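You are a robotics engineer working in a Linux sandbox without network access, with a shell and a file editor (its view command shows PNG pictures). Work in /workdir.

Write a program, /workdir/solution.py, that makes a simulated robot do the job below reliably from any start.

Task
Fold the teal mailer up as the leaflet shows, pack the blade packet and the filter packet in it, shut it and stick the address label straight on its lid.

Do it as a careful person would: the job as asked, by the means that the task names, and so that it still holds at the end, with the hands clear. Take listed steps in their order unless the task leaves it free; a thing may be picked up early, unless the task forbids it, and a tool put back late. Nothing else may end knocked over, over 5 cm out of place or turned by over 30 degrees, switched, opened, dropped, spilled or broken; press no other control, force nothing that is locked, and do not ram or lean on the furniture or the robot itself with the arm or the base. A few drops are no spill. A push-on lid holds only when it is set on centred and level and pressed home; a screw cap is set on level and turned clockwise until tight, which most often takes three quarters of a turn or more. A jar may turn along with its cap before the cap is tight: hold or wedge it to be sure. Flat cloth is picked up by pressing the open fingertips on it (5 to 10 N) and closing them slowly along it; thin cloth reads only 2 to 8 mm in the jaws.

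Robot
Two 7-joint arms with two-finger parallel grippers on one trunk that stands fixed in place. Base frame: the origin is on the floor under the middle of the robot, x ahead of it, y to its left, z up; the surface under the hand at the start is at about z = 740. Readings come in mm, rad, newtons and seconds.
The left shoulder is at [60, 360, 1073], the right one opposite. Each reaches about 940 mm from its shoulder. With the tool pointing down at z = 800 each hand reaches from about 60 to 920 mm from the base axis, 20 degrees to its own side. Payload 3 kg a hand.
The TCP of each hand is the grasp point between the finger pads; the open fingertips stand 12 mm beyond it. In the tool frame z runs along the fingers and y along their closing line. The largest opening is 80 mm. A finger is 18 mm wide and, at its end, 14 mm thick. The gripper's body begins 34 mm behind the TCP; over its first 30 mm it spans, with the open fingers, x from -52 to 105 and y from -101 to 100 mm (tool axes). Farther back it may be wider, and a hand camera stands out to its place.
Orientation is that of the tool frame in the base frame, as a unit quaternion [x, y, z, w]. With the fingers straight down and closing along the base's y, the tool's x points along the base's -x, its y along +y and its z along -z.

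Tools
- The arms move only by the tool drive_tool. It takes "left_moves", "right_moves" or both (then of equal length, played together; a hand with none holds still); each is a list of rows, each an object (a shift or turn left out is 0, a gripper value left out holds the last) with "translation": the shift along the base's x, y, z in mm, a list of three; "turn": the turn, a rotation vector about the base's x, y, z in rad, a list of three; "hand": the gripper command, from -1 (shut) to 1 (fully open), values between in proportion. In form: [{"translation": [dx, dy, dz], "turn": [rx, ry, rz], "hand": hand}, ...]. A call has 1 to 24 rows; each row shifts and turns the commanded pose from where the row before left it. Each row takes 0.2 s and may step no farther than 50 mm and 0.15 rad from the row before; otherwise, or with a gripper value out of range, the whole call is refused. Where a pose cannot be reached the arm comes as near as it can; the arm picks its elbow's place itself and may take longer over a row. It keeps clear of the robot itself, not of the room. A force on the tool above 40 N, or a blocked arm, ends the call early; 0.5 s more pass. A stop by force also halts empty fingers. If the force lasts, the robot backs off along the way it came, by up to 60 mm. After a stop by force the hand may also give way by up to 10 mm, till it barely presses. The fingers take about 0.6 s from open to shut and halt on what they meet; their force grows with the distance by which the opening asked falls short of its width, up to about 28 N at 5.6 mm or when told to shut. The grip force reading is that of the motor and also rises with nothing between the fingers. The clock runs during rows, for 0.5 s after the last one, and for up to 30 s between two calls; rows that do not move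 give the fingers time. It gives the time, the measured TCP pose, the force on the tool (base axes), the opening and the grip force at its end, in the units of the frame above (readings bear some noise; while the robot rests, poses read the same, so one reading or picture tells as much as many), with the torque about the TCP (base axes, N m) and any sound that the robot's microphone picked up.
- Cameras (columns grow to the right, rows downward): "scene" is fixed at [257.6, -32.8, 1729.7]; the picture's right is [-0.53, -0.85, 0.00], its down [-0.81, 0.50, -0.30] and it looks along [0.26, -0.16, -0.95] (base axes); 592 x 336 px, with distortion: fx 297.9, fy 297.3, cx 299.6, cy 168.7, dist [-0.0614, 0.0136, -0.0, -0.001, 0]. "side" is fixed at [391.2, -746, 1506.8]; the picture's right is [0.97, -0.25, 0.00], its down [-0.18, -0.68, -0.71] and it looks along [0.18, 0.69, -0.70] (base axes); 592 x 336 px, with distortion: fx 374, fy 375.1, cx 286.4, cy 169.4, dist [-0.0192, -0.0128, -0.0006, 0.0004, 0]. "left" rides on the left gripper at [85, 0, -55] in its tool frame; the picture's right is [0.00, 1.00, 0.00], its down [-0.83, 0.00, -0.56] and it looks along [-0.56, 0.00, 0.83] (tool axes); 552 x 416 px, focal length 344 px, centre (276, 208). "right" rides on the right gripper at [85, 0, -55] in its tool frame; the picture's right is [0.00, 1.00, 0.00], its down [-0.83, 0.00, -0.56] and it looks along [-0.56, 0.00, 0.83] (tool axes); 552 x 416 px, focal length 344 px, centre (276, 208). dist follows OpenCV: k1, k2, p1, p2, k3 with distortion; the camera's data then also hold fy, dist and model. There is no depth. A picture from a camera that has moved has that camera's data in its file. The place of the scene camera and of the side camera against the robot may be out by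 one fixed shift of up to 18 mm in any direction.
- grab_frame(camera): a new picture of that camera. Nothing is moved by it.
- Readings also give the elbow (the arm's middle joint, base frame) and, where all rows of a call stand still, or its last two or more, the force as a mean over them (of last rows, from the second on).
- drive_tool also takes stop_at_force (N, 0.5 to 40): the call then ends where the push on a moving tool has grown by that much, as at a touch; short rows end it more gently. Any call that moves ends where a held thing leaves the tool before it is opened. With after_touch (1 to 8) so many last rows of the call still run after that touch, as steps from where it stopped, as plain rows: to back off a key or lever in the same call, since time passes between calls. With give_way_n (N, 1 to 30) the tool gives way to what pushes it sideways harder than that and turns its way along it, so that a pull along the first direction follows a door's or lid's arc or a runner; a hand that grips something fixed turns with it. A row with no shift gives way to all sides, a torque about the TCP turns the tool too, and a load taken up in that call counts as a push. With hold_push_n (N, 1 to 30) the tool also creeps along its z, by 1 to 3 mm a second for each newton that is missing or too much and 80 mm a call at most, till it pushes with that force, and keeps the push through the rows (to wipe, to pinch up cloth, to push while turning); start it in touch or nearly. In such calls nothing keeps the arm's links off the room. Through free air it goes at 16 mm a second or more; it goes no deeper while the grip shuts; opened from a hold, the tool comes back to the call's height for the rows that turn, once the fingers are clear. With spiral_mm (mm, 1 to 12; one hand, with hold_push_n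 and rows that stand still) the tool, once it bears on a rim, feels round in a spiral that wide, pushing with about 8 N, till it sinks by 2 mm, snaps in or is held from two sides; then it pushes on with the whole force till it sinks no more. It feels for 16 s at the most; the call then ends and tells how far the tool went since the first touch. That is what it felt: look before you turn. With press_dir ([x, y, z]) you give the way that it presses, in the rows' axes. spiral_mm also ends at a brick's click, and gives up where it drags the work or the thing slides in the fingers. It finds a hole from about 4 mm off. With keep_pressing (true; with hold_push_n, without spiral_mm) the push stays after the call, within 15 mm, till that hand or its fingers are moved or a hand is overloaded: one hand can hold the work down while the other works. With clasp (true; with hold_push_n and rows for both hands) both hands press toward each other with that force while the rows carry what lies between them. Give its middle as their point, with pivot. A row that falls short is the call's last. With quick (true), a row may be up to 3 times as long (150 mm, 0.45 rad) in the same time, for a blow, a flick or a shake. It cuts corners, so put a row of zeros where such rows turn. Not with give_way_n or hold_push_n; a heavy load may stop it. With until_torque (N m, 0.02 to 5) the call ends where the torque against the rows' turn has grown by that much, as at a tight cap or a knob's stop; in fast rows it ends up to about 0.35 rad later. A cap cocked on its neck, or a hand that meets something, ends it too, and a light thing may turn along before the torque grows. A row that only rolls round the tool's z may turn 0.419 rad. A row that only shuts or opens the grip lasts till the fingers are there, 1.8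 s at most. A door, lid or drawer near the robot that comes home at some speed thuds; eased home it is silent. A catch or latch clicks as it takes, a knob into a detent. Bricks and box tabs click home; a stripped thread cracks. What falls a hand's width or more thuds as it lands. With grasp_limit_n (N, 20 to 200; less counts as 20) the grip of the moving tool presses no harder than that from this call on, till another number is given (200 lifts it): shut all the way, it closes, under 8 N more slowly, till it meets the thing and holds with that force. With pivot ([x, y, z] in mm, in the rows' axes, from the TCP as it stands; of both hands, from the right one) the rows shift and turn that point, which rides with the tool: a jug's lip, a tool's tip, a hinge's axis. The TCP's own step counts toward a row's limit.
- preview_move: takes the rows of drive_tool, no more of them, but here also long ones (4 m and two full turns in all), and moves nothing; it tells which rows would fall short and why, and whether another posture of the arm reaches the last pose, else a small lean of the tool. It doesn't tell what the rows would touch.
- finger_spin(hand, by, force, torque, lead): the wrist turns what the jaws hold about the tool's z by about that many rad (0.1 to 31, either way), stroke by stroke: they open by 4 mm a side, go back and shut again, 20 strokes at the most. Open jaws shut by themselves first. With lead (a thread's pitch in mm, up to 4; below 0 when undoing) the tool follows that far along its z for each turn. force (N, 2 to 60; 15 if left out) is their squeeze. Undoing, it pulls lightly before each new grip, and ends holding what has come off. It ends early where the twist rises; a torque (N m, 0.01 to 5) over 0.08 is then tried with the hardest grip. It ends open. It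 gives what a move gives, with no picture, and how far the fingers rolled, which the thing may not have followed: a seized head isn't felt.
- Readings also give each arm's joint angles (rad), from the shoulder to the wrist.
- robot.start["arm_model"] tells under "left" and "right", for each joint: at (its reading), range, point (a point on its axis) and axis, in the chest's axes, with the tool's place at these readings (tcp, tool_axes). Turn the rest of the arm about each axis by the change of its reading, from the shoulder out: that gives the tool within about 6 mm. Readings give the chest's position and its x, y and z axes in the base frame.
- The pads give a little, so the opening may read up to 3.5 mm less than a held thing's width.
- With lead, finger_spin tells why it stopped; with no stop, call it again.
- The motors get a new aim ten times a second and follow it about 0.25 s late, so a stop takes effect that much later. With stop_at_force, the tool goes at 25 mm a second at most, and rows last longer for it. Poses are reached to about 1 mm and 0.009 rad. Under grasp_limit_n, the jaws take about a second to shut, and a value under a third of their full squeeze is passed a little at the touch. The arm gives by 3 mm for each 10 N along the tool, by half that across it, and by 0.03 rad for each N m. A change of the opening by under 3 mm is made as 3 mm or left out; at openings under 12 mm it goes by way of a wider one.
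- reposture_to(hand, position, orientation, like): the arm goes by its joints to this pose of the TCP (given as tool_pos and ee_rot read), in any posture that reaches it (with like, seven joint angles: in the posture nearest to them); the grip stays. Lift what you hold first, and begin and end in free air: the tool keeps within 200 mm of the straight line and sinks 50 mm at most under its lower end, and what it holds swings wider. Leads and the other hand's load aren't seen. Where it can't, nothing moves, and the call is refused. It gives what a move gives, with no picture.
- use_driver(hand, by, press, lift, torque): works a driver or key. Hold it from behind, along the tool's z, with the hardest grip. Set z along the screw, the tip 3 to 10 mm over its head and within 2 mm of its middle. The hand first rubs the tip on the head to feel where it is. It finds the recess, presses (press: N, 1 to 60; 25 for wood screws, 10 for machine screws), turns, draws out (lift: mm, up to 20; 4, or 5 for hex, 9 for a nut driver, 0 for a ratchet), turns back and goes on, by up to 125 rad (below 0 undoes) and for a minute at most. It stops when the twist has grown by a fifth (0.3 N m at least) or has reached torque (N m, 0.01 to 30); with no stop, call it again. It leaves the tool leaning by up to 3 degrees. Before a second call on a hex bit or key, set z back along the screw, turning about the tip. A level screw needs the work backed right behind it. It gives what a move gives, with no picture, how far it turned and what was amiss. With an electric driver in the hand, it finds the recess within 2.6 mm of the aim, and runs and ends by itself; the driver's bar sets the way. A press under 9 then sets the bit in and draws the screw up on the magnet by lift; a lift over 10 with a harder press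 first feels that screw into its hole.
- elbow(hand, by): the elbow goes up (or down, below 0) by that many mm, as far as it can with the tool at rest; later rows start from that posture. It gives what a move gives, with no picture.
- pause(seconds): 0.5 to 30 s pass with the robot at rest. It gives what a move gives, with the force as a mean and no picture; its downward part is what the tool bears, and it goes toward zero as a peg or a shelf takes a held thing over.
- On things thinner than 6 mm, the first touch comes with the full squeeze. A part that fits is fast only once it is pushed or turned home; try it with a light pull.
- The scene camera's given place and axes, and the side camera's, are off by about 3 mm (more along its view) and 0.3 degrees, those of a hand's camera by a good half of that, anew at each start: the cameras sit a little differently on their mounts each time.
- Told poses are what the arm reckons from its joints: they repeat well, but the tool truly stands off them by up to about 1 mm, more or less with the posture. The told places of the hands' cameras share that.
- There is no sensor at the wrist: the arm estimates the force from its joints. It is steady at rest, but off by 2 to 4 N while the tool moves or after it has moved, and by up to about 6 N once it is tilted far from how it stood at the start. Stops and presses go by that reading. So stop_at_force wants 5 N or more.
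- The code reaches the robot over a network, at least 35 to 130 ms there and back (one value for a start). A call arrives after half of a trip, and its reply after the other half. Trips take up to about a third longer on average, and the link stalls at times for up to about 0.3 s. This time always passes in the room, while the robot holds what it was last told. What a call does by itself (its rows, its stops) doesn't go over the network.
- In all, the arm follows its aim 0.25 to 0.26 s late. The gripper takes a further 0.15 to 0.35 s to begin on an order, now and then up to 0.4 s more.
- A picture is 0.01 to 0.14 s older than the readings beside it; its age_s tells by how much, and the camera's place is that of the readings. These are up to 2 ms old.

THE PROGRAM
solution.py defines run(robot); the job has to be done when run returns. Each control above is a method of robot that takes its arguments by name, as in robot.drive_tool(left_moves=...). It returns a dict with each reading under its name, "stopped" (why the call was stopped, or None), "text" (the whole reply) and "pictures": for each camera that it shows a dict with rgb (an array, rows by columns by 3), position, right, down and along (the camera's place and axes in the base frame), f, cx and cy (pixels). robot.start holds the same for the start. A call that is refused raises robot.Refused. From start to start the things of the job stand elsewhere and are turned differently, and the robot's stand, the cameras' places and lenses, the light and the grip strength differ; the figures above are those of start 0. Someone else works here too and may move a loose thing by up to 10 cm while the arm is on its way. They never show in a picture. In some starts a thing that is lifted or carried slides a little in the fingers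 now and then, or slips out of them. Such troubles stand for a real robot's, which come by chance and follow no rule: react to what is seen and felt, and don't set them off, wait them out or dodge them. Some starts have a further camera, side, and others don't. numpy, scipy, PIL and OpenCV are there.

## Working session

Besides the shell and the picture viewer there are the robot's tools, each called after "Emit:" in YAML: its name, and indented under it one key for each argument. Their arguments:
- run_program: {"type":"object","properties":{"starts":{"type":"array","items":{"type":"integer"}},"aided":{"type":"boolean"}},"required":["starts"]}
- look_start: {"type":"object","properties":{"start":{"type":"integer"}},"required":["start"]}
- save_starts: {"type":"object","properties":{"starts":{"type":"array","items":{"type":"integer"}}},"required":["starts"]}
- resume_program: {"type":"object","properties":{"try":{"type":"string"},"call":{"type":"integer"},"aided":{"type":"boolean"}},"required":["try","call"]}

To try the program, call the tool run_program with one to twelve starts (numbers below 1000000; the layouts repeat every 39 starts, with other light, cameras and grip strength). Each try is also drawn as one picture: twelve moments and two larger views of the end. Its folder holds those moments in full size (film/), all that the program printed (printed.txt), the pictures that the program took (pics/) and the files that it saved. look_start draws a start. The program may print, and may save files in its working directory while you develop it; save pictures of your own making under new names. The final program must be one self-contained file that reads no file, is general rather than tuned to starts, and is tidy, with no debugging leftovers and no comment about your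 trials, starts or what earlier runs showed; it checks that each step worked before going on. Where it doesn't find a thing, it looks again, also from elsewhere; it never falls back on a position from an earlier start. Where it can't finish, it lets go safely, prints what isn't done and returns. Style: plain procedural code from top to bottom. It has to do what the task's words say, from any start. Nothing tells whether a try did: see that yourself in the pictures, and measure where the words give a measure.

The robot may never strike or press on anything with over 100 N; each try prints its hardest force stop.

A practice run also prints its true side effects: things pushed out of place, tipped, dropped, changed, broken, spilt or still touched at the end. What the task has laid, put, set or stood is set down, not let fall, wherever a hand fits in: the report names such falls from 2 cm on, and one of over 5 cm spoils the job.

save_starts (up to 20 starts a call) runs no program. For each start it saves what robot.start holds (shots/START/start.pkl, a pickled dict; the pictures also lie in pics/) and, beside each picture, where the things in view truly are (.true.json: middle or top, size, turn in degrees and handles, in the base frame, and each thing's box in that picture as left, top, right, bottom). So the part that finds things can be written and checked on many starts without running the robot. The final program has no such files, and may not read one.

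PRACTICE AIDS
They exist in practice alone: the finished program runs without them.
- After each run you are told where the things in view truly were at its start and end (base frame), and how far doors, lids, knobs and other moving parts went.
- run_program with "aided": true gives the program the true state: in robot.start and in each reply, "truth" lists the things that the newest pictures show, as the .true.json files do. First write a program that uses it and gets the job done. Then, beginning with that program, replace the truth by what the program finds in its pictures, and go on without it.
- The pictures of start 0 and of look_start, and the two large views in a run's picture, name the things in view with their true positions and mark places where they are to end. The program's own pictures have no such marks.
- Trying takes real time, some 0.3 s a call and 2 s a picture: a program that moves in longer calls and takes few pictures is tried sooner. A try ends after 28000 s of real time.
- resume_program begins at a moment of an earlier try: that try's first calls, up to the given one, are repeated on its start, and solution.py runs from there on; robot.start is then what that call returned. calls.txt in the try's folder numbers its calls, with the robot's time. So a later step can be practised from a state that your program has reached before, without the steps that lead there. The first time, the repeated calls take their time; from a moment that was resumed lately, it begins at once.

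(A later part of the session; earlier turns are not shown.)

```bash
cd /workdir; cat src/b_vision.py
```

```text
# ---------------------------------------------------------------- reading the pictures

def colour_balance(view):
    """The gains that give the table the same hue in all pictures; without the table in view, the last ones."""
    xs = np.arange(S['edge'] + 15, S['edge'] + 380, 6) if 'edge' in S else np.arange(480, 660, 6)
    r, g, b = plan(view['rgb'], view, xs, np.arange(-450, 450, 6), 0).reshape(-1, 3).T.astype(float)
    table = (r > 70) & (r < 250) & (b < 0.93 * r) & (g > 0.6 * r) & (g < 1.05 * r)
    if table.sum() > 100:
        red, blue = np.median([r[table] / g[table], b[table] / g[table]], axis=1)
        S['balance'][view['hand']] = np.float32([1.11 / red, 1, 0.78 / blue])
    return S['balance'][view['hand']]


def read_blank(views):
    """Find the flat blank, and from its place in the several views how each camera sits on its mount."""
    def shape(values, view):
        shift = across_view(view, values[3:].reshape(2, 2)[HANDS.index(view['hand'])])
        return [face + shift for face in mailer_shape(np.r_[values[:3], np.zeros(len(FOLDS))], view)]

    S['mount'] = dict.fromkeys(HANDS, vec(0, 0))
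    views = with_clues(views, teal)
    values = search(shape, vec(580, -20, 0, 0, 0, 0, 0), views, 260, np.arange(-180, 180, 5), CARD, 5)
    values, match = refine(shape, values, [20, 20, 10, 2, 2, 2, 2], views)
    S['match'] = match
    if match < 0.6:
        raise Trouble('the flat blank is not to be seen')
    S['pose']['mailer'], S['mount'] = values[:3], dict(zip(HANDS, values[3:].reshape(2, 2)))


def read_edge(views):
    """The table's front edge is the last line along y, coming from the floor, at which the colour jumps."""
    xs, ys, jumps = np.arange(STAND + 40, 540, 0.5), np.arange(-420, 480, 4), []
    for view in with_clues(views, teal):
        bare = cv2.erode(view['seen'] * (view['clue'] < 0), np.ones((9, 9), np.uint8))
        colours = plan(np.log(view['rgb'] + np.float32(20)), view, xs, ys, 0)
        jump = np.abs(colours[:, 6:] - colours[:, :-6]).sum(2)
        jumps.append(np.where(plan(bare, view, xs[3:-3], ys, 0) > 0.99, jump, np.nan))
    jumps, xs = np.ma.median(np.ma.masked_invalid(np.vstack(jumps)), axis=0).filled(0), xs[3:-3]
    if jumps.max() < 0.25:
        raise Trouble("the table's edge is not to be seen")
    jumps *= np.abs(xs - xs[jumps >= 0.25][-1]) < 7
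    S['edge'] = np.average(xs, weights=np.maximum(jumps - jumps.max() / 2, 0))


def read_label(views, guess, reach):
    """Find the dark feeder, and the label that sticks out of it towards the robot."""
    feeder = search(block(120, 118, 0, 75), guess, with_clues(views, dark), reach, np.arange(-132, -47, 12), 40, 4)
    guess = vec(feeder[0] - 40, feeder[1], -90)
    label = fit_block([block(50, 75, 75, 75)], guess, with_clues(views, label_white), 60, 60)
    if label is None:
        raise Trouble('the label is not to be seen')
    S['pose']['label'], S['pose']['feeder'] = label, vec(*placed(label, [(0, 45)])[0], label[2])


def read_packet(name, views, guess, reach):
    faces = mailer_shape(np.r_[S['pose']['mailer'], [S['folds'][name] for name in FOLDS]], views[0])
    walls = [np.maximum(face, (-np.inf, -np.inf, TABLE + 21)) for face in faces if face[:, 2].max() > TABLE + 25]
    views = with_clues(views, white_or_green if name == 'blade' else orange, walls)
    pose = fit_block(packet_shapes(name), guess, views, reach, 90)
    if pose is None:
        raise Trouble(f'the {name} packet is not to be seen')
    S['pose'][name] = pose


def read_clutter(views):
    """Points (x, y, height) on whatever else is on the left of the table; a later view overrules an earlier one.

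    Thin things count as low, thick ones as tall, and those that stand at the back as leaning on the wall."""
    xs, ys = np.arange(S['edge'] + 8, S['edge'] + 520, 2), np.arange(-100, 640, 2)
    x, y = np.meshgrid(xs, ys)
    at_back = x > S['edge'] + 385
    other = at_back | (y > 300)
    for view in with_clues(views, wood):
        faces = mailer_shape(np.r_[S['pose']['mailer'], np.zeros(len(FOLDS))], view)
        faces += [face for name in PACKETS for face in packet_shapes(name)[0](S['pose'][name], view)]
        ours = cv2.dilate(filled(view['clue'].shape, [project(view, p) for p in faces]), np.ones((13, 13), np.uint8))
        strange = plan(np.float32((view['clue'] <= 0) > ours), view, xs, ys, 0) > 0.4
        other = np.where(plan(view['seen'], view, xs, ys, 0) > 0.99, strange, other)
    tall = cv2.morphologyEx(np.uint8(other), cv2.MORPH_OPEN, np.ones((13, 13), np.uint8)) > 0
    leaning = tall & at_back & ~tall[:, [np.searchsorted(xs, S['edge'] + 375)]]
    heights = np.select([x > S['edge'] + 495, leaning, tall, other], [300, 15 + 4.4 * leaning.cumsum(1), 64, 13])
    heights = cv2.dilate(heights, np.ones((3, 3), np.uint8))
    S['clutter'] = np.dstack([x, y, heights])[::3, ::3][heights[::3, ::3] > 0]


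def read_mailer(views, reach, turn):
    fit = fit_mailer(S['pose']['mailer'], S['folds'], S['hoped'], views, reach, turn)
    if fit is None:
        raise Trouble('the mailer is not to be seen')
    S['pose']['mailer'], S['hoped'] = fit[0], {}
    S['folds'].update(fit[1])


# ---------------------------------------------------------------- looking

def photograph(hand):
    picture = S['robot'].grab_frame(camera=hand)['pictures'][hand]
    view = {**picture, 'hand': hand, 'gap': float(reading(hand, 'finger_gap'))}
    return {**view, 'balance': colour_balance(view)}


def stand_by(hand, x, y, out=240):
    """Take a hand up to its own side of this place, with its camera looking at it."""
    R = tool(OUTWARD[hand] * 90)
    repose(hand, (vec(np.clip(x, 430, 600), y + OUTWARD[hand] * out, TABLE + 322), R), LOOKING)


def views_from_both_sides(x, y):
    rise(HANDS)
    for hand in HANDS:
        stand_by(hand, x, y)
    move({hand: shifted(hand, gap=80) for hand in HANDS}, rest=3)
    S['views'] = [photograph(hand) for hand in HANDS]
    return S['views']


def view_from_above(hand, x, y):
    use_frame((0, 0, 0))
    R = tool(-OUTWARD[hand] * 90, 34, OUTWARD[hand] * 90)
    repose(hand, at(vec(x, y, 440) + R.apply(FINGERTIP - CAMERA_PLACE), R), SURVEYING)
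    grip(hand, 80)
    return photograph(hand)


def survey(x):
    left, right = (view_from_above(hand, x, OUTWARD[hand] * 370) for hand in HANDS)
    views = [left, right] + views_from_both_sides(x - 60, 0)
    read_blank(views)
    read_edge(views)
    read_label([right], vec(S['edge'] + 280, -350, -90), 180)
    for name in PACKETS:
        read_packet(name, [left, views[2]], vec(S['edge'] + 240, 240, 0), 220)
    read_clutter([views[2], left])


def look():
    """Photograph the mailer from both sides and bring its pose and folds up to date."""
    def attempt(place):
        x, y, reach, turn = place
        read_mailer(views_from_both_sides(x, y), reach, turn)

    use_frame(S['pose']['mailer'])
    x, y, _ = to_base((0, 45 if (S['folds'] | S['hoped'])['lid'] < 45 else 0, 0))
    half_turn = 85 if S['folds']['lid'] > 60 else 180
    from_any([(x, y, 120, 40), (x + 30, y, 200, half_turn), (S['edge'] + 190, S['lane'], 300, half_turn)], attempt)
    use_frame(S['pose']['mailer'])


def look_for_packet(name):
    """Find a packet in the last look at the mailer, or else from above."""
    def attempt(place):
        views = S['views'] if place is None else [view_from_above('left', *place)]
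        read_packet(name, views, S['pose'][name], 60 if place is None else 330)

    x, y = min(S['edge'] + 200, 620), S['pose'][name][1]
    from_any([None, (x, max(y, 60)), (x - 70, max(y - 150, 20)), (x + 30, max(y + 150, 330))], attempt)


def check_still_there():
    before = S['pose']['mailer']
    read_mailer([photograph(hand) for hand in HANDS], 120, 30)
    moved, S['pose']['mailer'] = S['pose']['mailer'] - before, before
    if np.linalg.norm(moved[:2]) > 9 or abs(wrap(moved[2])) > 4:
        raise Trouble('the mailer has been moved')


def look_at_label():
    def attempt(step):
        x, y, _ = S['pose']['feeder']
        use_frame((0, 0, 0))
        repose('right', at(vec(x - 90, y, 210) + step, tool(180)), OVER_FEEDER)
        grip('right', 80)
        read_label([photograph('right')], S['pose']['feeder'], 130)

    from_any([(0, 0, 0), (-30, 60, 40), (20, -40, 80)], attempt)
    return S['pose']['label']


def label_place():
    """Where the label is to lie on the lid, with its far end towards the back wall."""
    mailer = S['pose']['mailer']
    return vec(*placed(mailer, [(20, 1)])[0], mailer[2] - 180)


def label_on_lid():
    """The label's pose on the lid in the last look, or None."""
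    return fit_block([block(50, 75, 60, 60)], label_place(), with_clues(S['views'], label_white), 44, 42)


def read_held_label(view):
    """How far (u, v, turn) the label has slid from where it hangs in the right hand when all is well, or None."""
    def shape(slide, view):
        flat = np.c_[placed(slide, rectangle(-25, 25, -37.5, 37.5)), np.zeros(4)]
        return [to_base(about_u(-44).apply(flat) + (0, 9, 143))]

    views = with_clues([view], label_white)
    fits = [refine(shape, vec(u, v, turn), [8, 8, 12], views) for u in (-6, 6) for v in (-4, 4) for turn in (-12, 12)]
    slide, match = max(fits, key=lambda fit: fit[1])
    S['match'] = match
    return slide if match > 0.4 else None


# ---------------------------------------------------------------- room for the hand

def grid(u0, u1, v0, v1, z):
    u, v = np.meshgrid(np.linspace(u0, u1, int((u1 - u0) / 7) + 2), np.linspace(v0, v1, int((v1 - v0) / 7) + 2))
    return np.c_[u.ravel(), v.ravel(), np.full(u.size, z)]


def at_pose(pose, points):
    return np.c_[placed(pose, points[:, :2]), points[:, 2]]


def packet_points(name, height):
    length, width = PACKETS[name]
    return grid(-length / 2, length / 2, -width / 2, width / 2, height)


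def hand_points(gap):
    """Points on the underside of a hand, from the middle of its fingertips, in tool axes."""
    wrist = [(45 * np.cos(a), 45 * np.sin(a), -back) for a in np.arange(0, 6.2, 0.4) for back in (112, 170, 230)]
    return np.vstack([grid(-10, 10, gap / 2, gap / 2 + 14, 0), grid(-10, 10, -gap / 2 - 14, -gap / 2, 0),
                      grid(-10, 10, gap / 2 + 26, gap / 2 + 26, -34), grid(-10, 10, -gap / 2 - 26, -gap / 2 - 26, -34),
                      grid(-12, 12, -95, 95, -46), grid(-21, 21, -103, 103, -55), grid(-52, -24, -20, 20, -50),
                      grid(68, 106, -16, 16, -54), wrist])


def surroundings(name):
    """Points (x, y, height) on everything but this packet."""
    other, = set(PACKETS) - {name}
    card = []
    for panel, (R, t) in panel_frames(S['folds']).items():
        outline = np.float32(PANELS[panel][3])
        (u0, v0), (u1, v1) = outline.min(0), outline.max(0)
        card += [t + R @ p + raised(CARD / 2) for p in grid(u0, u1, v0, v1, 0)
                 if cv2.pointPolygonTest(outline, tuple(p[:2]), True) > -1]
    return np.vstack([S['clutter'], at_pose(S['pose'][other], packet_points(other, 18)),
                      at_pose(S['pose']['mailer'], np.array(card))])


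def clearance(points, things):
    """How far these points stay beside or above the things, up to 14 mm; height counts threefold."""
    low, high = points.min(0)[:2] - 14, points.max(0)[:2] + 14
    things = things[((things[:, :2] > low) & (things[:, :2] < high)).all(1)]
    gaps = np.maximum(cdist(points[:, :2], things[:, :2]) - 3, 3 * (points[:, 2:] - things[:, 2]))
    return gaps.min(initial=14) - 0.02 * (gaps < 0).sum()


def holds(name, plain):
    """Ways to take a packet: the fingertips' place on it, the tool's turn and lean, its opening, and a drawback."""
    packing_turn = 0 if name == 'blade' else 90
    turns = [packing_turn] if plain or name == 'blade' else [90, 0]
    shifts = [0] if plain or name == 'filter' else [0, 28, -28]
    return [{'spot': vec(shift, 0, 6 + abs(lean) / 9), 'turn': turn + flip, 'lean': (lean, turn),
             'gap': min(80, PACKETS[name][turn == 0] + spare),
             'drawback': abs(shift) / 14 + abs(lean) / 5 + (24 - spare) / 4}
            for turn in turns for flip in (0, 180) for shift in shifts for spare in (24, 14)
            for lean in ([0] if plain else [0, 18, -18])]


def drags():
    """Ways to put the shut fingertips on top of a packet, in the same terms."""
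    return [{'spot': vec(0, 0, 17 + lean / 6), 'turn': turn, 'lean': (lean, turn + towards), 'gap': 0,
             'drawback': lean / 5} for turn in range(0, 360, 20) for lean, towards in
            [(0, 0), (15, 0), (15, 90), (15, 180), (15, 270), (30, 180)]]


def camera_azimuth(pose, hold):
    return (pose[2] + hold['turn'] + 45) % 360 - 45


def stretch(hold, pose):
    """How far the left wrist is from its shoulder in this hold; it lies 88 mm beside the tool's axis."""
    along = (about_z(pose[2]) * tool(hold['turn'], *hold['lean'])).apply([0, 0, 1])
    arm = at_pose(pose, hold['spot'][None])[0] + raised(TABLE) - 222 * along - SHOULDER['left']
    return np.hypot(arm @ along, np.linalg.norm(np.cross(arm, along)) - 88)


def room_for(hold, pose, things):
    """The clearance of the left hand when it holds a packet at this pose; none where it can't turn or reach so far."""
    if not 20 < camera_azimuth(pose, hold) < 250 or stretch(hold, pose) > 705:
        return -99
    hand = tool(hold['turn'], *hold['lean']).apply(hand_points(hold['gap'])) + hold['spot']
    return clearance(at_pose(pose, hand), things)


def best_hold(ways, pose, things):
    """Of these ways to hold a packet, the one that leaves most room, and that room."""
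    rated = [(hold, room_for(hold, pose, things)) for hold in ways]
    return max(rated, key=lambda pair: pair[1] - pair[0]['drawback'] - abs(camera_azimuth(pose, pair[0]) - 135) / 200)


def roomier_spot(name, hold):
    """A pose near a packet to which it can be dragged with this hold, and where it is easiest to grip."""
    things, pose = surroundings(name), S['pose'][name]

    def room(step):
        on_way = [min(clearance(at_pose(pose + k * step, packet_points(name, 0)), things) + 6,
                      room_for(hold, pose + k * step, things)) for k in (0.3, 0.6, 1)]
        off_edge = pose[0] + step[0] - S['edge'] - 60
        return min(*on_way, off_edge, best_hold(holds(name, False), pose + step, things)[1]) - step[0] / 100

    return pose + max((about_z(a).apply([far, 0, 0]) for a in range(0, 360, 30) for far in (45, 90)), key=room)


def free_spot(name, hold):
    """A pose beside the lane at which a packet can be set down with this hold and be taken up again for packing."""
    things, best = surroundings(name), (3, None)
    yaw = 180 if hold['turn'] in (0, 270) else 0
    xs = S['edge'] + np.arange(75, 300, 12)
    for y in S['lane'] + np.arange(262, 420, 12):
        for x in xs if name == 'blade' else xs[::-1]:
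            pose = vec(x, y, yaw)
            room = clearance(at_pose(pose, packet_points(name, 0)), things)
            if room > best[0]:
                room = min(room, room_for(hold, pose, things) + 4, best_hold(holds(name, True), pose, things)[1] + 4)
                best = max(best, (room, pose), key=lambda pair: pair[0])
    if best[1] is None:
        raise Trouble(f'there is no room for the {name} packet')
    return best[1]
```

```bash
cd /workdir; grep -n "^def " src/c_steps.py; sed -n '/^def come_over/,/^def shut_lid/p' src/c_steps.py; cat tools/plan.py; cat tools/mkres; cat tools/mkfinal; cat tools/mkdev
```

```text
4:def mid_lane(yaw):
11:def route(goal, turn):
19:def riding(hand, poses, lift=0):
29:def now_at(pose):
34:def feeder_rim():
39:def feeder_reach(x0, x1):
45:def room_for_caging():
51:def skim(hands):
66:def nudge_from_feeder():
80:def push_flat(goal):
101:def carry(hand, goal, lift=12, turn=0):
110:def turn_round(hand, panel, goal):
122:def pinch_front(hand, u):
128:def pinch_tuck(hand, u, lean, posture):
133:def nearer_hand():
137:def bring(x, y, yaw, within=(5, 12, 3)):
166:def bring_over_edge(panel, within=(3, 12, 3)):
172:def fold_at_edge(panel):
204:def fold_wing(hand):
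232:def fold_back_wall():
263:def bring_for_side(room):
269:def fold_back_ear(hand):
292:def fold_front_ear(hand):
306:def fold_ears(hand):
319:def pinch_back_upright(hand):
329:def raise_flap(hand, pivot):
351:def astride_wall(hand, u, z, gap, lean=0):
356:def catch_flap(hand):
363:def roll_flap(hand):
368:def squeeze_wall(hand):
378:def press_tabs(hand):
396:def fold_side(hand):
419:def side_locked(hand):
423:def ears_in(hand):
429:def on_packet(hold, pose, height=0, gap=None):
435:def travel(hold, pose, height, gap=None, step=35):
443:def come_over(name, ways):
467:def leave_packet(name, pose):
477:def drag_clear(name):
487:def check_packet_held():
492:def take_packet(name, plain):
501:def set_packet_down(hold, pose, height):
507:def easy_to_take(name, plain):
512:def out_of_lane(name):
516:def lies_handy(name):
521:def move_aside(name):
532:def bring_for_packing():
537:def pack(name):
570:def packed(name):
578:def raise_lid():
608:def shut_lid():
649:def in_reach(hand, way):
654:def come_to_label():
672:def peel_label():
687:def unwind_wrist():
695:def lay_label():
724:def check_label():
732:def dab_label():
def come_over(name, ways):
    """Bring the open left hand down over a packet, following it in the hand's pictures; gives the hold to use."""
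    stand_by('left', *S['pose'][name][:2], 0)
    for _ in range(4):
        planned = S['pose'][name]
        hold, room = best_hold(ways, planned, surroundings(name))
        if room < 0 < hold['gap']:
            raise Trouble(f'there is no room for the hand at the {name} packet')
        for height in (125, 45):
            travel(hold, S['pose'][name], height, 80)
            try:
                read_packet(name, [photograph('left')], S['pose'][name], 110)
            except Trouble:
                if height == 45 and S['pose'][name] is planned:
                    raise
            if np.abs(S['pose'][name] - planned).max() > 12:
                move({'left': shifted('left', raised(125 - height))})
                break
        else:
            move({'left': on_packet(hold, S['pose'][name], 24, hold['gap'])}, step=15, rest=3)
            return hold
    raise Trouble(f'the {name} packet does not lie still')


def leave_packet(name, pose):
    S['pose'][name] = pose
    move({'left': shifted('left', raised(115))}, step=30)
    grip('left', 80)
    try:
        read_packet(name, [photograph('left')], pose, 60)
    except Trouble:
        look_for_packet(name)


def drag_clear(name):
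    """Draw a packet out of a tight place with the fingertips on its top."""
    hold = come_over(name, drags())
    spot = roomier_spot(name, hold)
    move({'left': on_packet(hold, S['pose'][name], 3)}, step=8)
    press('left', 6, 6)
    move_pressing({'left': on_packet(hold, spot, tip('left')[2] - hold['spot'][2])}, 6, step=6)
    leave_packet(name, spot)


def check_packet_held():
    if not holds_packet():
        raise Trouble('the packet is not in the fingers')


def take_packet(name, plain):
    hold = come_over(name, holds(name, plain))
    move({'left': on_packet(hold, S['pose'][name])}, stop_at_force=12)
    grip('left', 0, 4)
    check_packet_held()
    move({'left': shifted('left', raised(26))}, step=15)
    return hold


def set_packet_down(hold, pose, height):
    check_packet_held()
    lower_onto('left', on_packet(hold, pose, height))
    grip('left', reading('left', 'finger_gap') + 8, 4)


def easy_to_take(name, plain):
    """Whether there is room to grip a packet; a plain grip is one that also fits into the mailer."""
    return best_hold(holds(name, plain), S['pose'][name], surroundings(name))[1] > 4


def out_of_lane(name):
    return at_pose(S['pose'][name], packet_points(name, 0))[:, 1].min() > S['lane'] + 234


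def lies_handy(name):
    """Whether a packet is out of the mailer's way and can be taken up for packing."""
    return out_of_lane(name) and easy_to_take(name, True)


def move_aside(name):
    """Lay a packet on bare table beside the lane."""
    if not easy_to_take(name, False):
        drag_clear(name)
    hold = take_packet(name, False)
    spot = free_spot(name, hold)
    travel(hold, spot, 28)
    set_packet_down(hold, spot, 0.5)
    leave_packet(name, spot)


def bring_for_packing():
    x = min(535, S['edge'] + 215)
    bring(x, max(-40, feeder_reach(x - 100, x + 200) + 170), 90, (15, 20, 6))


def pack(name):
    """Lay the blade packet along the back wall, or the filter packet in front of it."""
    bring_for_packing()
    if not easy_to_take(name, True):
        move_aside(name)
    hold = take_packet(name, True)
    use_frame(S['pose']['mailer'])
    yaw = S['pose']['mailer'][2] - hold['turn'] + (0 if name == 'blade' else 90)
    spots = [(175, -10), (0, 2), (0, 28)] if name == 'blade' else [(150, -20), (0, -22), (0, -14)]
    beside, inside, in_place = (vec(*to_base((u, v, 0))[:2], yaw) for u, v in spots)
    height = 50 if S['pose'][name][1] > beside[1] else 130
    if height > 50:
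        move({'left': on_packet(hold, S['pose'][name], height)})
    travel(hold, beside, height)
    move({'left': [on_packet(hold, beside, 90), on_packet(hold, inside, 90), on_packet(hold, inside, 36)]}, step=30)
    if name == 'filter':
        lower_onto('left', on_packet(hold, inside, 13))
        move({'left': on_packet(hold, in_place, tip('left')[2] - hold['spot'][2])}, step=4)
    set_packet_down(hold, in_place if name == 'filter' else inside, 11)
    move({'left': shifted('left', raised(115))}, step=30)
    use_frame(S['pose']['mailer'])
    if name == 'blade':
        R = tool(90)
        move({'left': at(vec(0, -32, 127), R, 40)})
        move({'left': at(vec(0, -32, 45), R)}, step=20)
        move({'left': at(vec(0, -32, 16.5), R)}, stop_at_force=12)
        move({'left': at(vec(0, 2, 16.5), R)}, step=6, rest=1)
        move({'left': [shifted('left', (0, -5, 0)), shifted('left', (0, -5, 120))]}, step=30)
    S['pose'][name] = in_place
    look()
    look_for_packet(name)


def packed(name):
    use_frame(S['pose']['mailer'])
    u, v, _ = np.abs(to_frame(vec(*S['pose'][name][:2], TABLE)))
    return u < 65 and v < 45


# ---------------------------------------------------------------- shutting

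def raise_lid():
    """With the left hand on the side wall, swing the lid up by its tuck flap and open the flap out a little."""
    s = side('right')

    def holding(lid, slope):
        folds = {'back': 91, 'lid': lid, 'tuck': slope - 91 - lid}
        return on_panel('tuck', folds, (s * 28, 234)), about_u(slope - 90) * tool(0, 12, 0, s)

    wall, R = vec(-s * 80.5, -30, 67.5), tool(-40, 48, -40, -s)
    arrive('left', wall + (-s * 10, 0, 50), R, 0, PINCHING_WALL, out=20)
    move({'left': at(wall + raised(3), R)}, step=15)
    press('left', 14, 6, keep=True)
    if abs(tip('left')[2] - wall[2]) > 4:
        raise Trouble('the finger is not on the side wall')
    folds = S['folds']
    start = folds['back'] + folds['lid'] - 91
    p, R = holding(start, folds['back'] + folds['lid'] + folds['tuck'])
    arrive('right', p + R.apply([0, 0, -70]), R, 50, PINCHING_TUCK, out=20)
    move({'right': [at(p + R.apply([0, 0, -14]), R), at(p + R.apply([0, 0, -14]), R, 20)]}, step=20, rest=2)
    move({'right': at(p, R)}, step=8)
    grip('right', 0)
    check_card('right')
    S['hoped'] = {'lid': 91, 'tuck': 88}
    lids = [lid for lid in range(-72, 37, 12) if lid > start + 5]
    move({'right': [at(*holding(lid, np.interp(lid, (-72, -48, -36), (110, 126, 128)))) for lid in lids]}, step=15)
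    check_card('right')
    move({'left': [shifted('left', (-s * 6, 0, 12)), shifted('left', (-s * 90, 0, 60))]}, step=20)
    move({'right': [at(*holding(lid, 128)) for lid in (45, 55)]}, step=12)


def shut_lid():
import sys,glob,pickle,os,time
sys.path.insert(0,'/workdir/tools'); from recs import sheet
for f in('a_base','a_fit','b_vision','c_steps','d_run'): exec(open(f'/workdir/src/{f}.py').read())
def draw(name,extra=()):
    im=np.full((620,560,3),255,np.uint8); px=lambda p:(int(p[0]-S['edge']+20),int(p[1]+40))
    for p in S['clutter']: cv2.circle(im,px(p),2,(255,150,0) if p[2]<14 else (200,0,0) if p[2]<70 else (0,0,0),-1)
    th=surroundings('blade')
    for p in th[th[:,2]<5]: cv2.circle(im,px(p),1,(0,150,150),-1)
    cv2.line(im,px((S['edge'],S['lane']+234)),px((S['edge']+520,S['lane']+234)),(0,0,255),1)
    for n,pose,c in [(n,S['pose'][n],(0,160,0)) for n in PACKETS]+list(extra):
        cv2.polylines(im,[np.int32([px(p) for p in placed(pose,np.array(rectangle(*np.outer(PACKETS[n],(-.5,.5)).ravel())))])],True,c,2)
    cv2.putText(im,name,(5,25),0,1,(0,0,0),2); return im
def load(f): S.clear(); S.update(pickle.load(open(f,'rb')))
if __name__=='__main__':
    ims=[]
    for f in sorted(glob.glob('/workdir/out/surv/*.pkl')):
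        load(f); ims.append(draw(f[-7:-4]))
    sheet(ims,'/workdir/out/a.png',9,0.38)
#!/usr/bin/env python
"""mkres RUN N: build a solution that goes on from the look recorded at call N of RUN"""
import sys,pickle,base64,zlib,subprocess; sys.path.insert(0,'/workdir/tools')
from recs import *
R=[r for r in recs(sys.argv[1]) if r['kind']=='mailer' and r['n']<=int(sys.argv[2])]; r=R[-1]; print('state of call',r['n'])
extra=sys.argv[3] if len(sys.argv)>3 else ''
open('/tmp/res.py','w').write(f'''
import base64, zlib
def survey(x):
    S.update(pickle.loads(zlib.decompress(base64.b64decode({base64.b64encode(zlib.compress(pickle.dumps(r['S'])))!r})))); S['pressing'] = set(); S.setdefault('latched', dict.fromkeys(HANDS, True)); D['n'] = {sys.argv[2]}
    S['reply'].setdefault('time', 0); S['lane0'] = S['lane']
def choose_lane(): return S['lane0']
def lies_handy(name): return True
{extra}
''')
subprocess.run(['/workdir/tools/mkdev','/tmp/res.py'])
#!/bin/bash
cd /workdir; for f in a_base a_fit b_vision c_steps d_run; do [ $f != a_base ] && echo; grep -v "S\['match'\] = match" src/$f.py; done > solution.py
python - <<'PY'
import ast, re, builtins
src = open('/workdir/solution.py').read(); tree = ast.parse(src)
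names = [n.name for n in tree.body if isinstance(n, (ast.FunctionDef, ast.ClassDef))] + [t.id for n in tree.body if isinstance(n, ast.Assign) for t in n.targets if isinstance(t, ast.Name)]
print('unused:', [n for n in names if len(re.findall(r'\b%s\b' % n, src)) < 2], 'dups:', {n for n in names if names.count(n) > 1})
print('long:', [i + 1 for i, l in enumerate(src.split('\n')) if len(l) > 120], 'lines', src.count('\n'), 'triple blanks', src.count('\n\n\n\n'))
bound = {n.id for n in ast.walk(tree) if isinstance(n, ast.Name) and not isinstance(n.ctx, ast.Load)} | {n.arg for n in ast.walk(tree) if isinstance(n, ast.arg)} | {n.name for n in ast.walk(tree) if isinstance(n, (ast.FunctionDef, ast.ClassDef, ast.ExceptHandler))} | {(a.asname or a.name) for n in ast.walk(tree) if isinstance(n, (ast.Import, ast.ImportFrom)) for a in n.names} | set(dir(builtins))
print('unbound:', {n.id for n in ast.walk(tree) if isinstance(n, ast.Name)} - bound)
PY
#!/bin/bash
cd /workdir; cat src/{a_base,a_fit,b_vision,c_steps,d_run,z_dev}.py "$@" > solution.py; python -c "import ast;ast.parse(open('solution.py').read())"; wc -l solution.py
```

```bash
cd /workdir; cat src/a_base.py
```

```text
"""Fold the teal mailer, pack the two packets in it, shut it and stick the address label on its lid.

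Lengths are in mm and angles in degrees. The steps are written in a work frame that lies on the table under
the thing at hand. For the mailer, u runs along the middle of its base and v towards its lid; s is +1 or -1
for the side at +u or -u. A pose on the table is (x, y, yaw) in the robot's base frame.
"""
from functools import partial
from itertools import product

import cv2
import numpy as np
from scipy.spatial.distance import cdist
from scipy.spatial.transform import Rotation as Rot

TABLE = 740.0
SHOULDER = {'left': (60, 360, 1073), 'right': (60, -360, 1073)}
STAND = 165.0  # x of the front of the robot's own stand, whose top is level with the table
HANDS = ('left', 'right')
OTHER = {'left': 'right', 'right': 'left'}
OUTWARD = {'left': 1, 'right': -1}
FINGERTIP = np.array([0.0, 0.0, 12.0])
CAMERA_PLACE = np.array([85.0, 0.0, -55.0])
CARD = 3.0
PACKETS = {'blade': (110, 34), 'filter': (62, 42)}

# Arm postures (joint angles, alike for both arms) that leave room for the other arm.
SURVEYING = [-0.3, 0.0, 0.5, 2.0, 1.0, 0.8, 1.2]
LOOKING = [-0.6, 0.0, 0.9, 2.2, 0.1, 0.9, -1.3]
CAGING = [-0.4, 0.7, 0.7, 2.0, -0.6, 0.7, -0.8]
NUDGING = [0.2, 0.9, 0.3, 1.5, -0.9, 1.0, -0.6]
UNDER_EDGE = [1.0, 0.5, -0.2, 2.2, -1.7, 0.4, -0.6]
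HOLDING_FAR = [0.2, 1.1, 0.4, 1.2, 0.0, 1.5, 0.5]
TURNING = [0.3, 0.2, 0.3, 2.3, 0.5, 0.5, 1.7]
TURNING_FAR = [1.9, 1.0, -1.4, 2.0, 1.1, 1.2, 1.6]
HOOKING = [-0.4, 0.3, 0.5, 2.3, 0.7, 0.6, 1.1]
PINCHING_TUCK = [-0.6, 0.5, 1.0, 2.4, -0.3, 0.4, -1.0]
LIFTING_TUCK = [-0.8, 0.7, 1.3, 2.4, -1.2, 0.3, 0.0]
HOLDING_BASE = [-0.6, 0.7, 1.1, 2.0, -0.8, 1.0, -2.3]
PINCHING_WALL = [-0.7, 0.6, 1.1, 2.1, -0.2, 0.7, -1.3]
PINCHING_EAR = [-0.7, 0.3, 0.9, 2.4, 0.0, 0.5, -1.2]
ROLLING = [-0.8, 1.0, 1.0, 2.2, -0.6, 0.4, -2.6]
BEHIND_LID = [-0.1, 0.7, 0.8, 2.3, -2.2, 0.8, 0.8]
OVER_FEEDER = [0.0, 0.3, 0.0, 2.0, 0.0, 0.9, 0.3]
PRESSING_LABEL = [0.3, 0.9, 0.3, 1.3, 0.1, 1.4, -2.6]
PEELING = [0.0, 0.4, 0.1, 2.3, -2.1, 0.6, 0.9]
PEELING_FROM_OUTSIDE = [-0.4, 0.4, 0.2, 2.3, 2.1, 0.6, -1.1]
LAYING_TURNED = [0.3, 0.4, 0.1, 2.3, -2.1, 0.6, -2.2]

S = {}


class Trouble(Exception):
    """A step did not go as planned."""


# ---------------------------------------------------------------- shapes

def vec(*values):
    return np.array(values, float)


def unit(v):
    return np.asarray(v, float) / np.linalg.norm(v)


def about(axis, degrees):
    return Rot.from_rotvec(np.radians(degrees) * np.asarray(axis, float))


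def about_u(degrees):
    return about((1, 0, 0), degrees)


def about_z(degrees):
    return about((0, 0, 1), degrees)


def wrap(degrees, period=360):
    return (degrees + period / 2) % period - period / 2


def rectangle(u0, u1, v0, v1):
    return [(u0, v0), (u1, v0), (u1, v1), (u0, v1)]


def placed(pose, points):
    return about_z(pose[2]).apply(np.c_[points, np.zeros(len(points))])[:, :2] + pose[:2]


def mailer_panels():
    """Each panel of the flat blank: its parent, a point of its crease, the crease's axis and its outline."""
    tuck = [(72, 216.6), (72, 247), (69.5, 257), (62.5, 264.8), (52, 267.7)]
    notch = [(10.5, -110.3), (7.4, -102.9), (0, -99.8), (-7.4, -102.9), (-10.5, -110.3)]
    panels = {
        'base': (None, None, None, rectangle(-88.2, 88.2, -54, 54)),
        'front': ('base', (0, -54), (-1, 0), [(-85.5, -110.3), (-85.5, -54), (85.5, -54), (85.5, -110.3)] + notch),
        'back': ('base', (0, 54), (1, 0), rectangle(-85.5, 85.5, 54, 112)),
        'lid': ('back', (0, 112), (1, 0), rectangle(-77.3, 77.3, 112, 216.6)),
        'tuck': ('lid', (0, 216.6), (1, 0), tuck + [(-u, v) for u, v in tuck[::-1]])}
    ear = [(85, 56.5), (132, 57), (135, 60), (135, 93), (110, 107), (85, 108.7)]
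    wing = [(77, 115), (87, 116.7), (100.3, 125.3), (113.7, 139), (126, 158.7), (126, 192), (77, 208.7)]
    for s in (1, -1):
        for name, parent, crease, outline in (
                ('front ear', 'front', 85, [(u, -v) for u, v in ear]),
                ('back ear', 'back', 85, ear),
                ('outer', 'base', 88.2, rectangle(88.2, 147, -54.5, 54.5)),
                ('top', ('outer', s), 146.3, rectangle(146.3, 153.1, -51, 51)),
                ('inner', ('top', s), 153.1, [(153.1, -51), (208.8, -47.5), (208.8, 47.5), (153.1, 51)]),
                ('wing', 'lid', 77, wing)):
            panels[name, s] = (parent, (s * crease, 0), (0, -s), [(s * u, v) for u, v in outline])
    return panels


PANELS = mailer_panels()
FOLDS = [name for name in PANELS if name != 'base']


def panel_frames(folds):
    """The rotation matrix and shift that take each panel's flat (u, v, 0) to its place under these folds."""
    frames = {}
    for name, (parent, crease, axis, _) in PANELS.items():
        if parent is None:
            frames[name] = (np.eye(3), vec(0, 0, CARD / 2))
            continue
        R, t = frames[parent]
        fold = cv2.Rodrigues(np.radians(folds.get(name, 0)) * vec(*axis, 0))[0]
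        point = vec(*crease, 0)
        frames[name] = (R @ fold, t + R @ (point - fold @ point))
    return frames


def on_panel(name, folds, spot, off=0):
    R, t = panel_frames(folds)[name]
    return t + R @ vec(*spot, off)


def finger_points(gap=0):
    """Points on the skin of the two fingers, from the middle of their tips, in tool axes."""
    points = []
    for back in np.arange(0, 37, 1.5):
        taper = max(0, back - 18)
        points += [(x * (9 + taper / 9), y * (14 + taper * 2 / 3 + gap / 2), -back)
                   for x in np.linspace(-1, 1, 7) for y in np.linspace(-1, 1, 9) if abs(x) == 1 or abs(y) == 1]
    return np.array(points)


def touching(name, folds, spot, R, gap=0):
    """Where the shut fingertips stand when they just touch a panel's outer face over this spot."""
    Rp, tp = panel_frames(folds)[name]
    skin = R.apply(finger_points()) @ Rp + vec(*spot, 0)
    outline = np.array(PANELS[name][3], np.float32)
    over = [cv2.pointPolygonTest(outline, (float(u), float(v)), False) >= 0 for u, v, _ in skin]
    return tp + Rp @ vec(*spot, -(CARD / 2 + gap + skin[over, 2].max()))


# ---------------------------------------------------------------- work frame and tool poses

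def use_frame(pose):
    S['origin'], S['axes'] = vec(pose[0], pose[1], TABLE), about_z(pose[2])


def to_base(p):
    return S['origin'] + S['axes'].apply(p)


def to_frame(p):
    return S['axes'].inv().apply(p - S['origin'])


def side(hand):
    """The sign of u on this hand's side."""
    return OUTWARD[hand] * (1 if S['axes'].apply([1, 0, 0])[1] > 0 else -1)


def pointing(along, camera):
    """The tool's orientation from the direction of its fingers and the rough direction of its camera."""
    z = unit(along)
    x = unit(camera - z * np.dot(camera, z))
    return Rot.from_matrix(np.c_[x, np.cross(z, x), z])


def tool(camera, lean=0, towards=0, s=1):
    """A tool that points down with its camera at one azimuth and leans towards another; s = -1 mirrors it."""
    if s < 0:
        camera, towards = 180 - camera, 180 - towards
    upright = pointing((0, 0, -1), about_z(camera).apply([1, 0, 0]))
    return about(about_z(towards).apply([0, 1, 0]), lean) * upright


def at(p, R, gap=None):
    """The waypoint that puts the fingertips at p of the work frame, with that opening."""
    R = S['axes'] * R
    return to_base(p) - R.apply(FINGERTIP), R, gap


def tip(hand):
    p, R = S['aim'][hand]
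    return to_frame(p + R.apply(FINGERTIP))


def attitude(hand):
    return S['axes'].inv() * S['aim'][hand][1]


def shifted(hand, step=(0, 0, 0), gap=None):
    return at(tip(hand) + step, attitude(hand), gap)


def swung(hand, pivot, turn):
    return at(vec(*pivot) + turn.apply(tip(hand) - pivot), turn * attitude(hand))


def raised(height):
    return vec(0, 0, height)


# ---------------------------------------------------------------- motion

def from_any(places, attempt):
    """Make an attempt from each of these places in turn, until one succeeds."""
    for place in places[:-1]:
        try:
            return attempt(place)
        except Trouble as trouble:
            print(f'Trying from elsewhere: {trouble}')
    return attempt(places[-1])


def tolerating(stop, step, *arguments, **options):
    """Do a step that may well end in this stop."""
    try:
        step(*arguments, **options)
    except Trouble as trouble:
        if stop not in str(trouble):
            raise


def call(control, **arguments):
    try:
        S['reply'] = getattr(S['robot'], control)(**arguments)
    except S['robot'].Refused as refusal:
        raise Trouble(f'{control} was refused: {refusal}')
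    S['clicks'] += S['reply']['text'].partition('heard:')[2].count('click')
    return S['reply']


def reading(hand, name):
    return np.array(S['reply'][f'{hand}_{name}'], float)


def take_aim(hands):
    """Let the next rows start from where the hands are."""
    for hand in hands:
        S['aim'][hand] = (reading(hand, 'tool_pos'), Rot.from_quat(reading(hand, 'ee_rot')))


def rows_for(ways, step, turn):
    """Cut the hands' waypoints into rows, so that the hands pass their waypoints together."""
    rows = {hand: [] for hand in ways}
    poses = {hand: S['aim'][hand] for hand in ways}
    for i in range(max(map(len, ways.values()))):
        legs = {}
        for hand, way in ways.items():
            (p0, R0), (p1, R1, gap) = poses[hand], way[min(i, len(way) - 1)]
            legs[hand], poses[hand] = (p1 - p0, (R1 * R0.inv()).as_rotvec(), gap), (p1, R1)
        n = int(max(max(np.linalg.norm(dp) / step, np.linalg.norm(dr) / turn) for dp, dr, _ in legs.values())) + 1
        for hand, (dp, dr, gap) in legs.items():
            row = {'translation': (dp / n).tolist(), 'turn': (dr / n).tolist()}
            if gap is not None:
                row['hand'] = float(np.clip(gap / 40 - 1, -1, 1))
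            rows[hand] += [row] * n
    return rows, poses


def move(ways, step=40, turn=0.13, rest=0, **options):
    """Move each hand of `ways` through its waypoint or list of waypoints, and rest for some rows."""
    ways = {hand: way if isinstance(way, list) else [way] for hand, way in ways.items()}
    rows, ends = rows_for(ways, step, turn)
    rows = {f'{hand}_moves': own + [{}] * rest for hand, own in rows.items()}
    for first in range(0, max(map(len, rows.values())), 24):
        reply = call('drive_tool', **{key: own[first:first + 24] for key, own in rows.items()}, **options)
        if reply['stopped'] or 'out of reach' in reply['text']:
            take_aim(HANDS)
            raise Trouble(reply['stopped'] or 'a pose was out of reach')
    S['aim'].update(ends)
    for hand in ways:
        if 'hold_push_n' in options:
            S['pressing'].add(hand)
            take_aim([hand])
        elif hand in S['pressing'] and np.linalg.norm(reading(hand, 'ft_force')) < 6:
            S['pressing'].discard(hand)
            take_aim([hand])


def move_pressing(ways, newtons, **options):
    move(ways, hold_push_n=newtons, press_dir=[0, 0, -1], **options)


def press(hand, newtons, rows=4, keep=False):
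    move_pressing({hand: shifted(hand)}, newtons, rest=rows - 1, keep_pressing=keep)


def lower_onto(hand, waypoint):
    """Go towards the waypoint until the hand, or what it holds, bears on something."""
    tolerating('as was asked', move, {hand: waypoint}, stop_at_force=9)


def holds_packet():
    return reading('left', 'finger_gap') > 8 and reading('left', 'finger_force') > 10


def grip(hand, gap, rows=3, **options):
    move({hand: shifted(hand, gap=gap)}, rest=rows, **options)


def dwell(seconds):
    call('pause', seconds=seconds)


def rise(hands, height=200):
    low = {hand: shifted(hand, raised(height - tip(hand)[2])) for hand in hands if tip(hand)[2] < height - 20}
    if low:
        move(low, step=48)


def repose(hand, waypoint, posture):
    """Take a hand to a waypoint in free air, or to a place near it, with its arm in the given posture."""
    def attempt(step):
        return call('reposture_to', hand=hand, position=(waypoint[0] + step).tolist(),
                    orientation=waypoint[1].as_quat().tolist(), like=posture)

    rise([hand])
    reply = from_any([(0, 0, 0), (20, 0, 0), (-20, 0, 0), (45, 0, 5), (0, 0, 35), (-45, 0, 5)], attempt)
    take_aim([hand])
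    if reply['stopped']:
        raise Trouble(reply['stopped'])


def arrive(hand, p, R, gap, posture, out=60):
    """Come to p from high up and a little outside it, with the arm in the given posture."""
    repose(hand, at(vec(p[0] + side(hand) * out, p[1], max(200, p[2])), R), posture)
    move({hand: at(p, R, gap)}, step=48)


def let_go(hand, gap=40):
    grip(hand, gap)
    move({hand: shifted(hand, attitude(hand).apply([0, 0, -80]))})


def pinch(hand, p, R, posture, gap=44, out=60):
    """Come along the fingers and shut them on a panel at p."""
    arrive(hand, p + R.apply([0, 0, -85]), R, gap, posture, out)
    move({hand: at(p, R)}, step=20)
    grip(hand, 0, 4)
    check_card(hand)


def check_card(hand):
    if not 0.8 < reading(hand, 'finger_gap') < 6:
        raise Trouble('the card is not between the fingers')


def hold_down(hand, spot, R, gap, newtons, posture):
    """Press the fingertips on flat card and keep them pressing."""
    p = vec(*spot, CARD - R.apply(finger_points(gap))[:, 2].min())
    arrive(hand, p + raised(90), R, gap, posture)
    move({hand: at(p + raised(22), R)}, step=25)
    move({hand: at(p + raised(2), R)}, step=4)
    press(hand, newtons, 6, keep=True)


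def withdraw():
    """Set down what is held, open the hands a little and take them up, clear of the work."""
    take_aim(HANDS)
    laden = [hand for hand, load in zip(HANDS, (holds_packet(), S['label grip'])) if load]
    try:
        for hand in laden:
            lower_onto(hand, shifted(hand, raised(6 - tip(hand)[2])))
        low = sorted((hand for hand in HANDS if tip(hand)[2] < 180), key=lambda hand: -tip(hand)[2])
        for hand in low:
            gap = reading(hand, 'finger_gap')
            if gap > 0.8 or hand in laden:
                grip(hand, max(30, gap + 8))
        for hand in low:
            move({hand: shifted(hand, attitude(hand).apply([0, 0, -80]))}, step=20)
            rise([hand])
    except Trouble as trouble:
        print('While backing off:', trouble)
```

```bash
cd /workdir; ls out/surv; python tools/plan.py; ls runs | tail -15; cat runs/081_start806/printed.txt | head -30; cat runs/081_start812/printed.txt | head -30
```

```text
076_start780.pkl
076_start781.pkl
076_start782.pkl
076_start783.pkl
076_start784.pkl
076_start785.pkl
076_start786.pkl
076_start787.pkl
076_start788.pkl
076_start789.pkl
076_start790.pkl
076_start791.pkl
079_start792.pkl
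079_start793.pkl
079_start794.pkl
079_start795.pkl
079_start796.pkl
079_start797.pkl
079_start798.pkl
079_start799.pkl
079_start800.pkl
079_start801.pkl
079_start802.pkl
079_start803.pkl
081_start804.pkl
081_start805.pkl
081_start806.pkl
081_start807.pkl
081_start808.pkl
081_start810.pkl
081_start811.pkl
081_start812.pkl
081_start813.pkl
081_start814.pkl
081_start815.pkl
079_start803
080_start793
080_start803
081_start804
081_start805
081_start806
081_start807
081_start808
081_start809
081_start810
081_start811
081_start812
081_start813
081_start814
081_start815
Stopped (gave up on making room by the filter packet). Not done: folding the mailer, packing it, shutting it, labelling it.
Trouble with making room by the filter packet: there is no room for the filter packet
Trouble with making room by the filter packet: there is no room for the filter packet
Trouble with making room by the filter packet: there is no room for the filter packet
Trouble with making room by the filter packet: there is no room for the filter packet
Trouble with making room by the filter packet: there is no room for the filter packet
Trouble with making room by the filter packet: there is no room for the filter packet
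Stopped (gave up on making room by the filter packet). Not done: folding the mailer, packing it, shutting it, labelling it.
```

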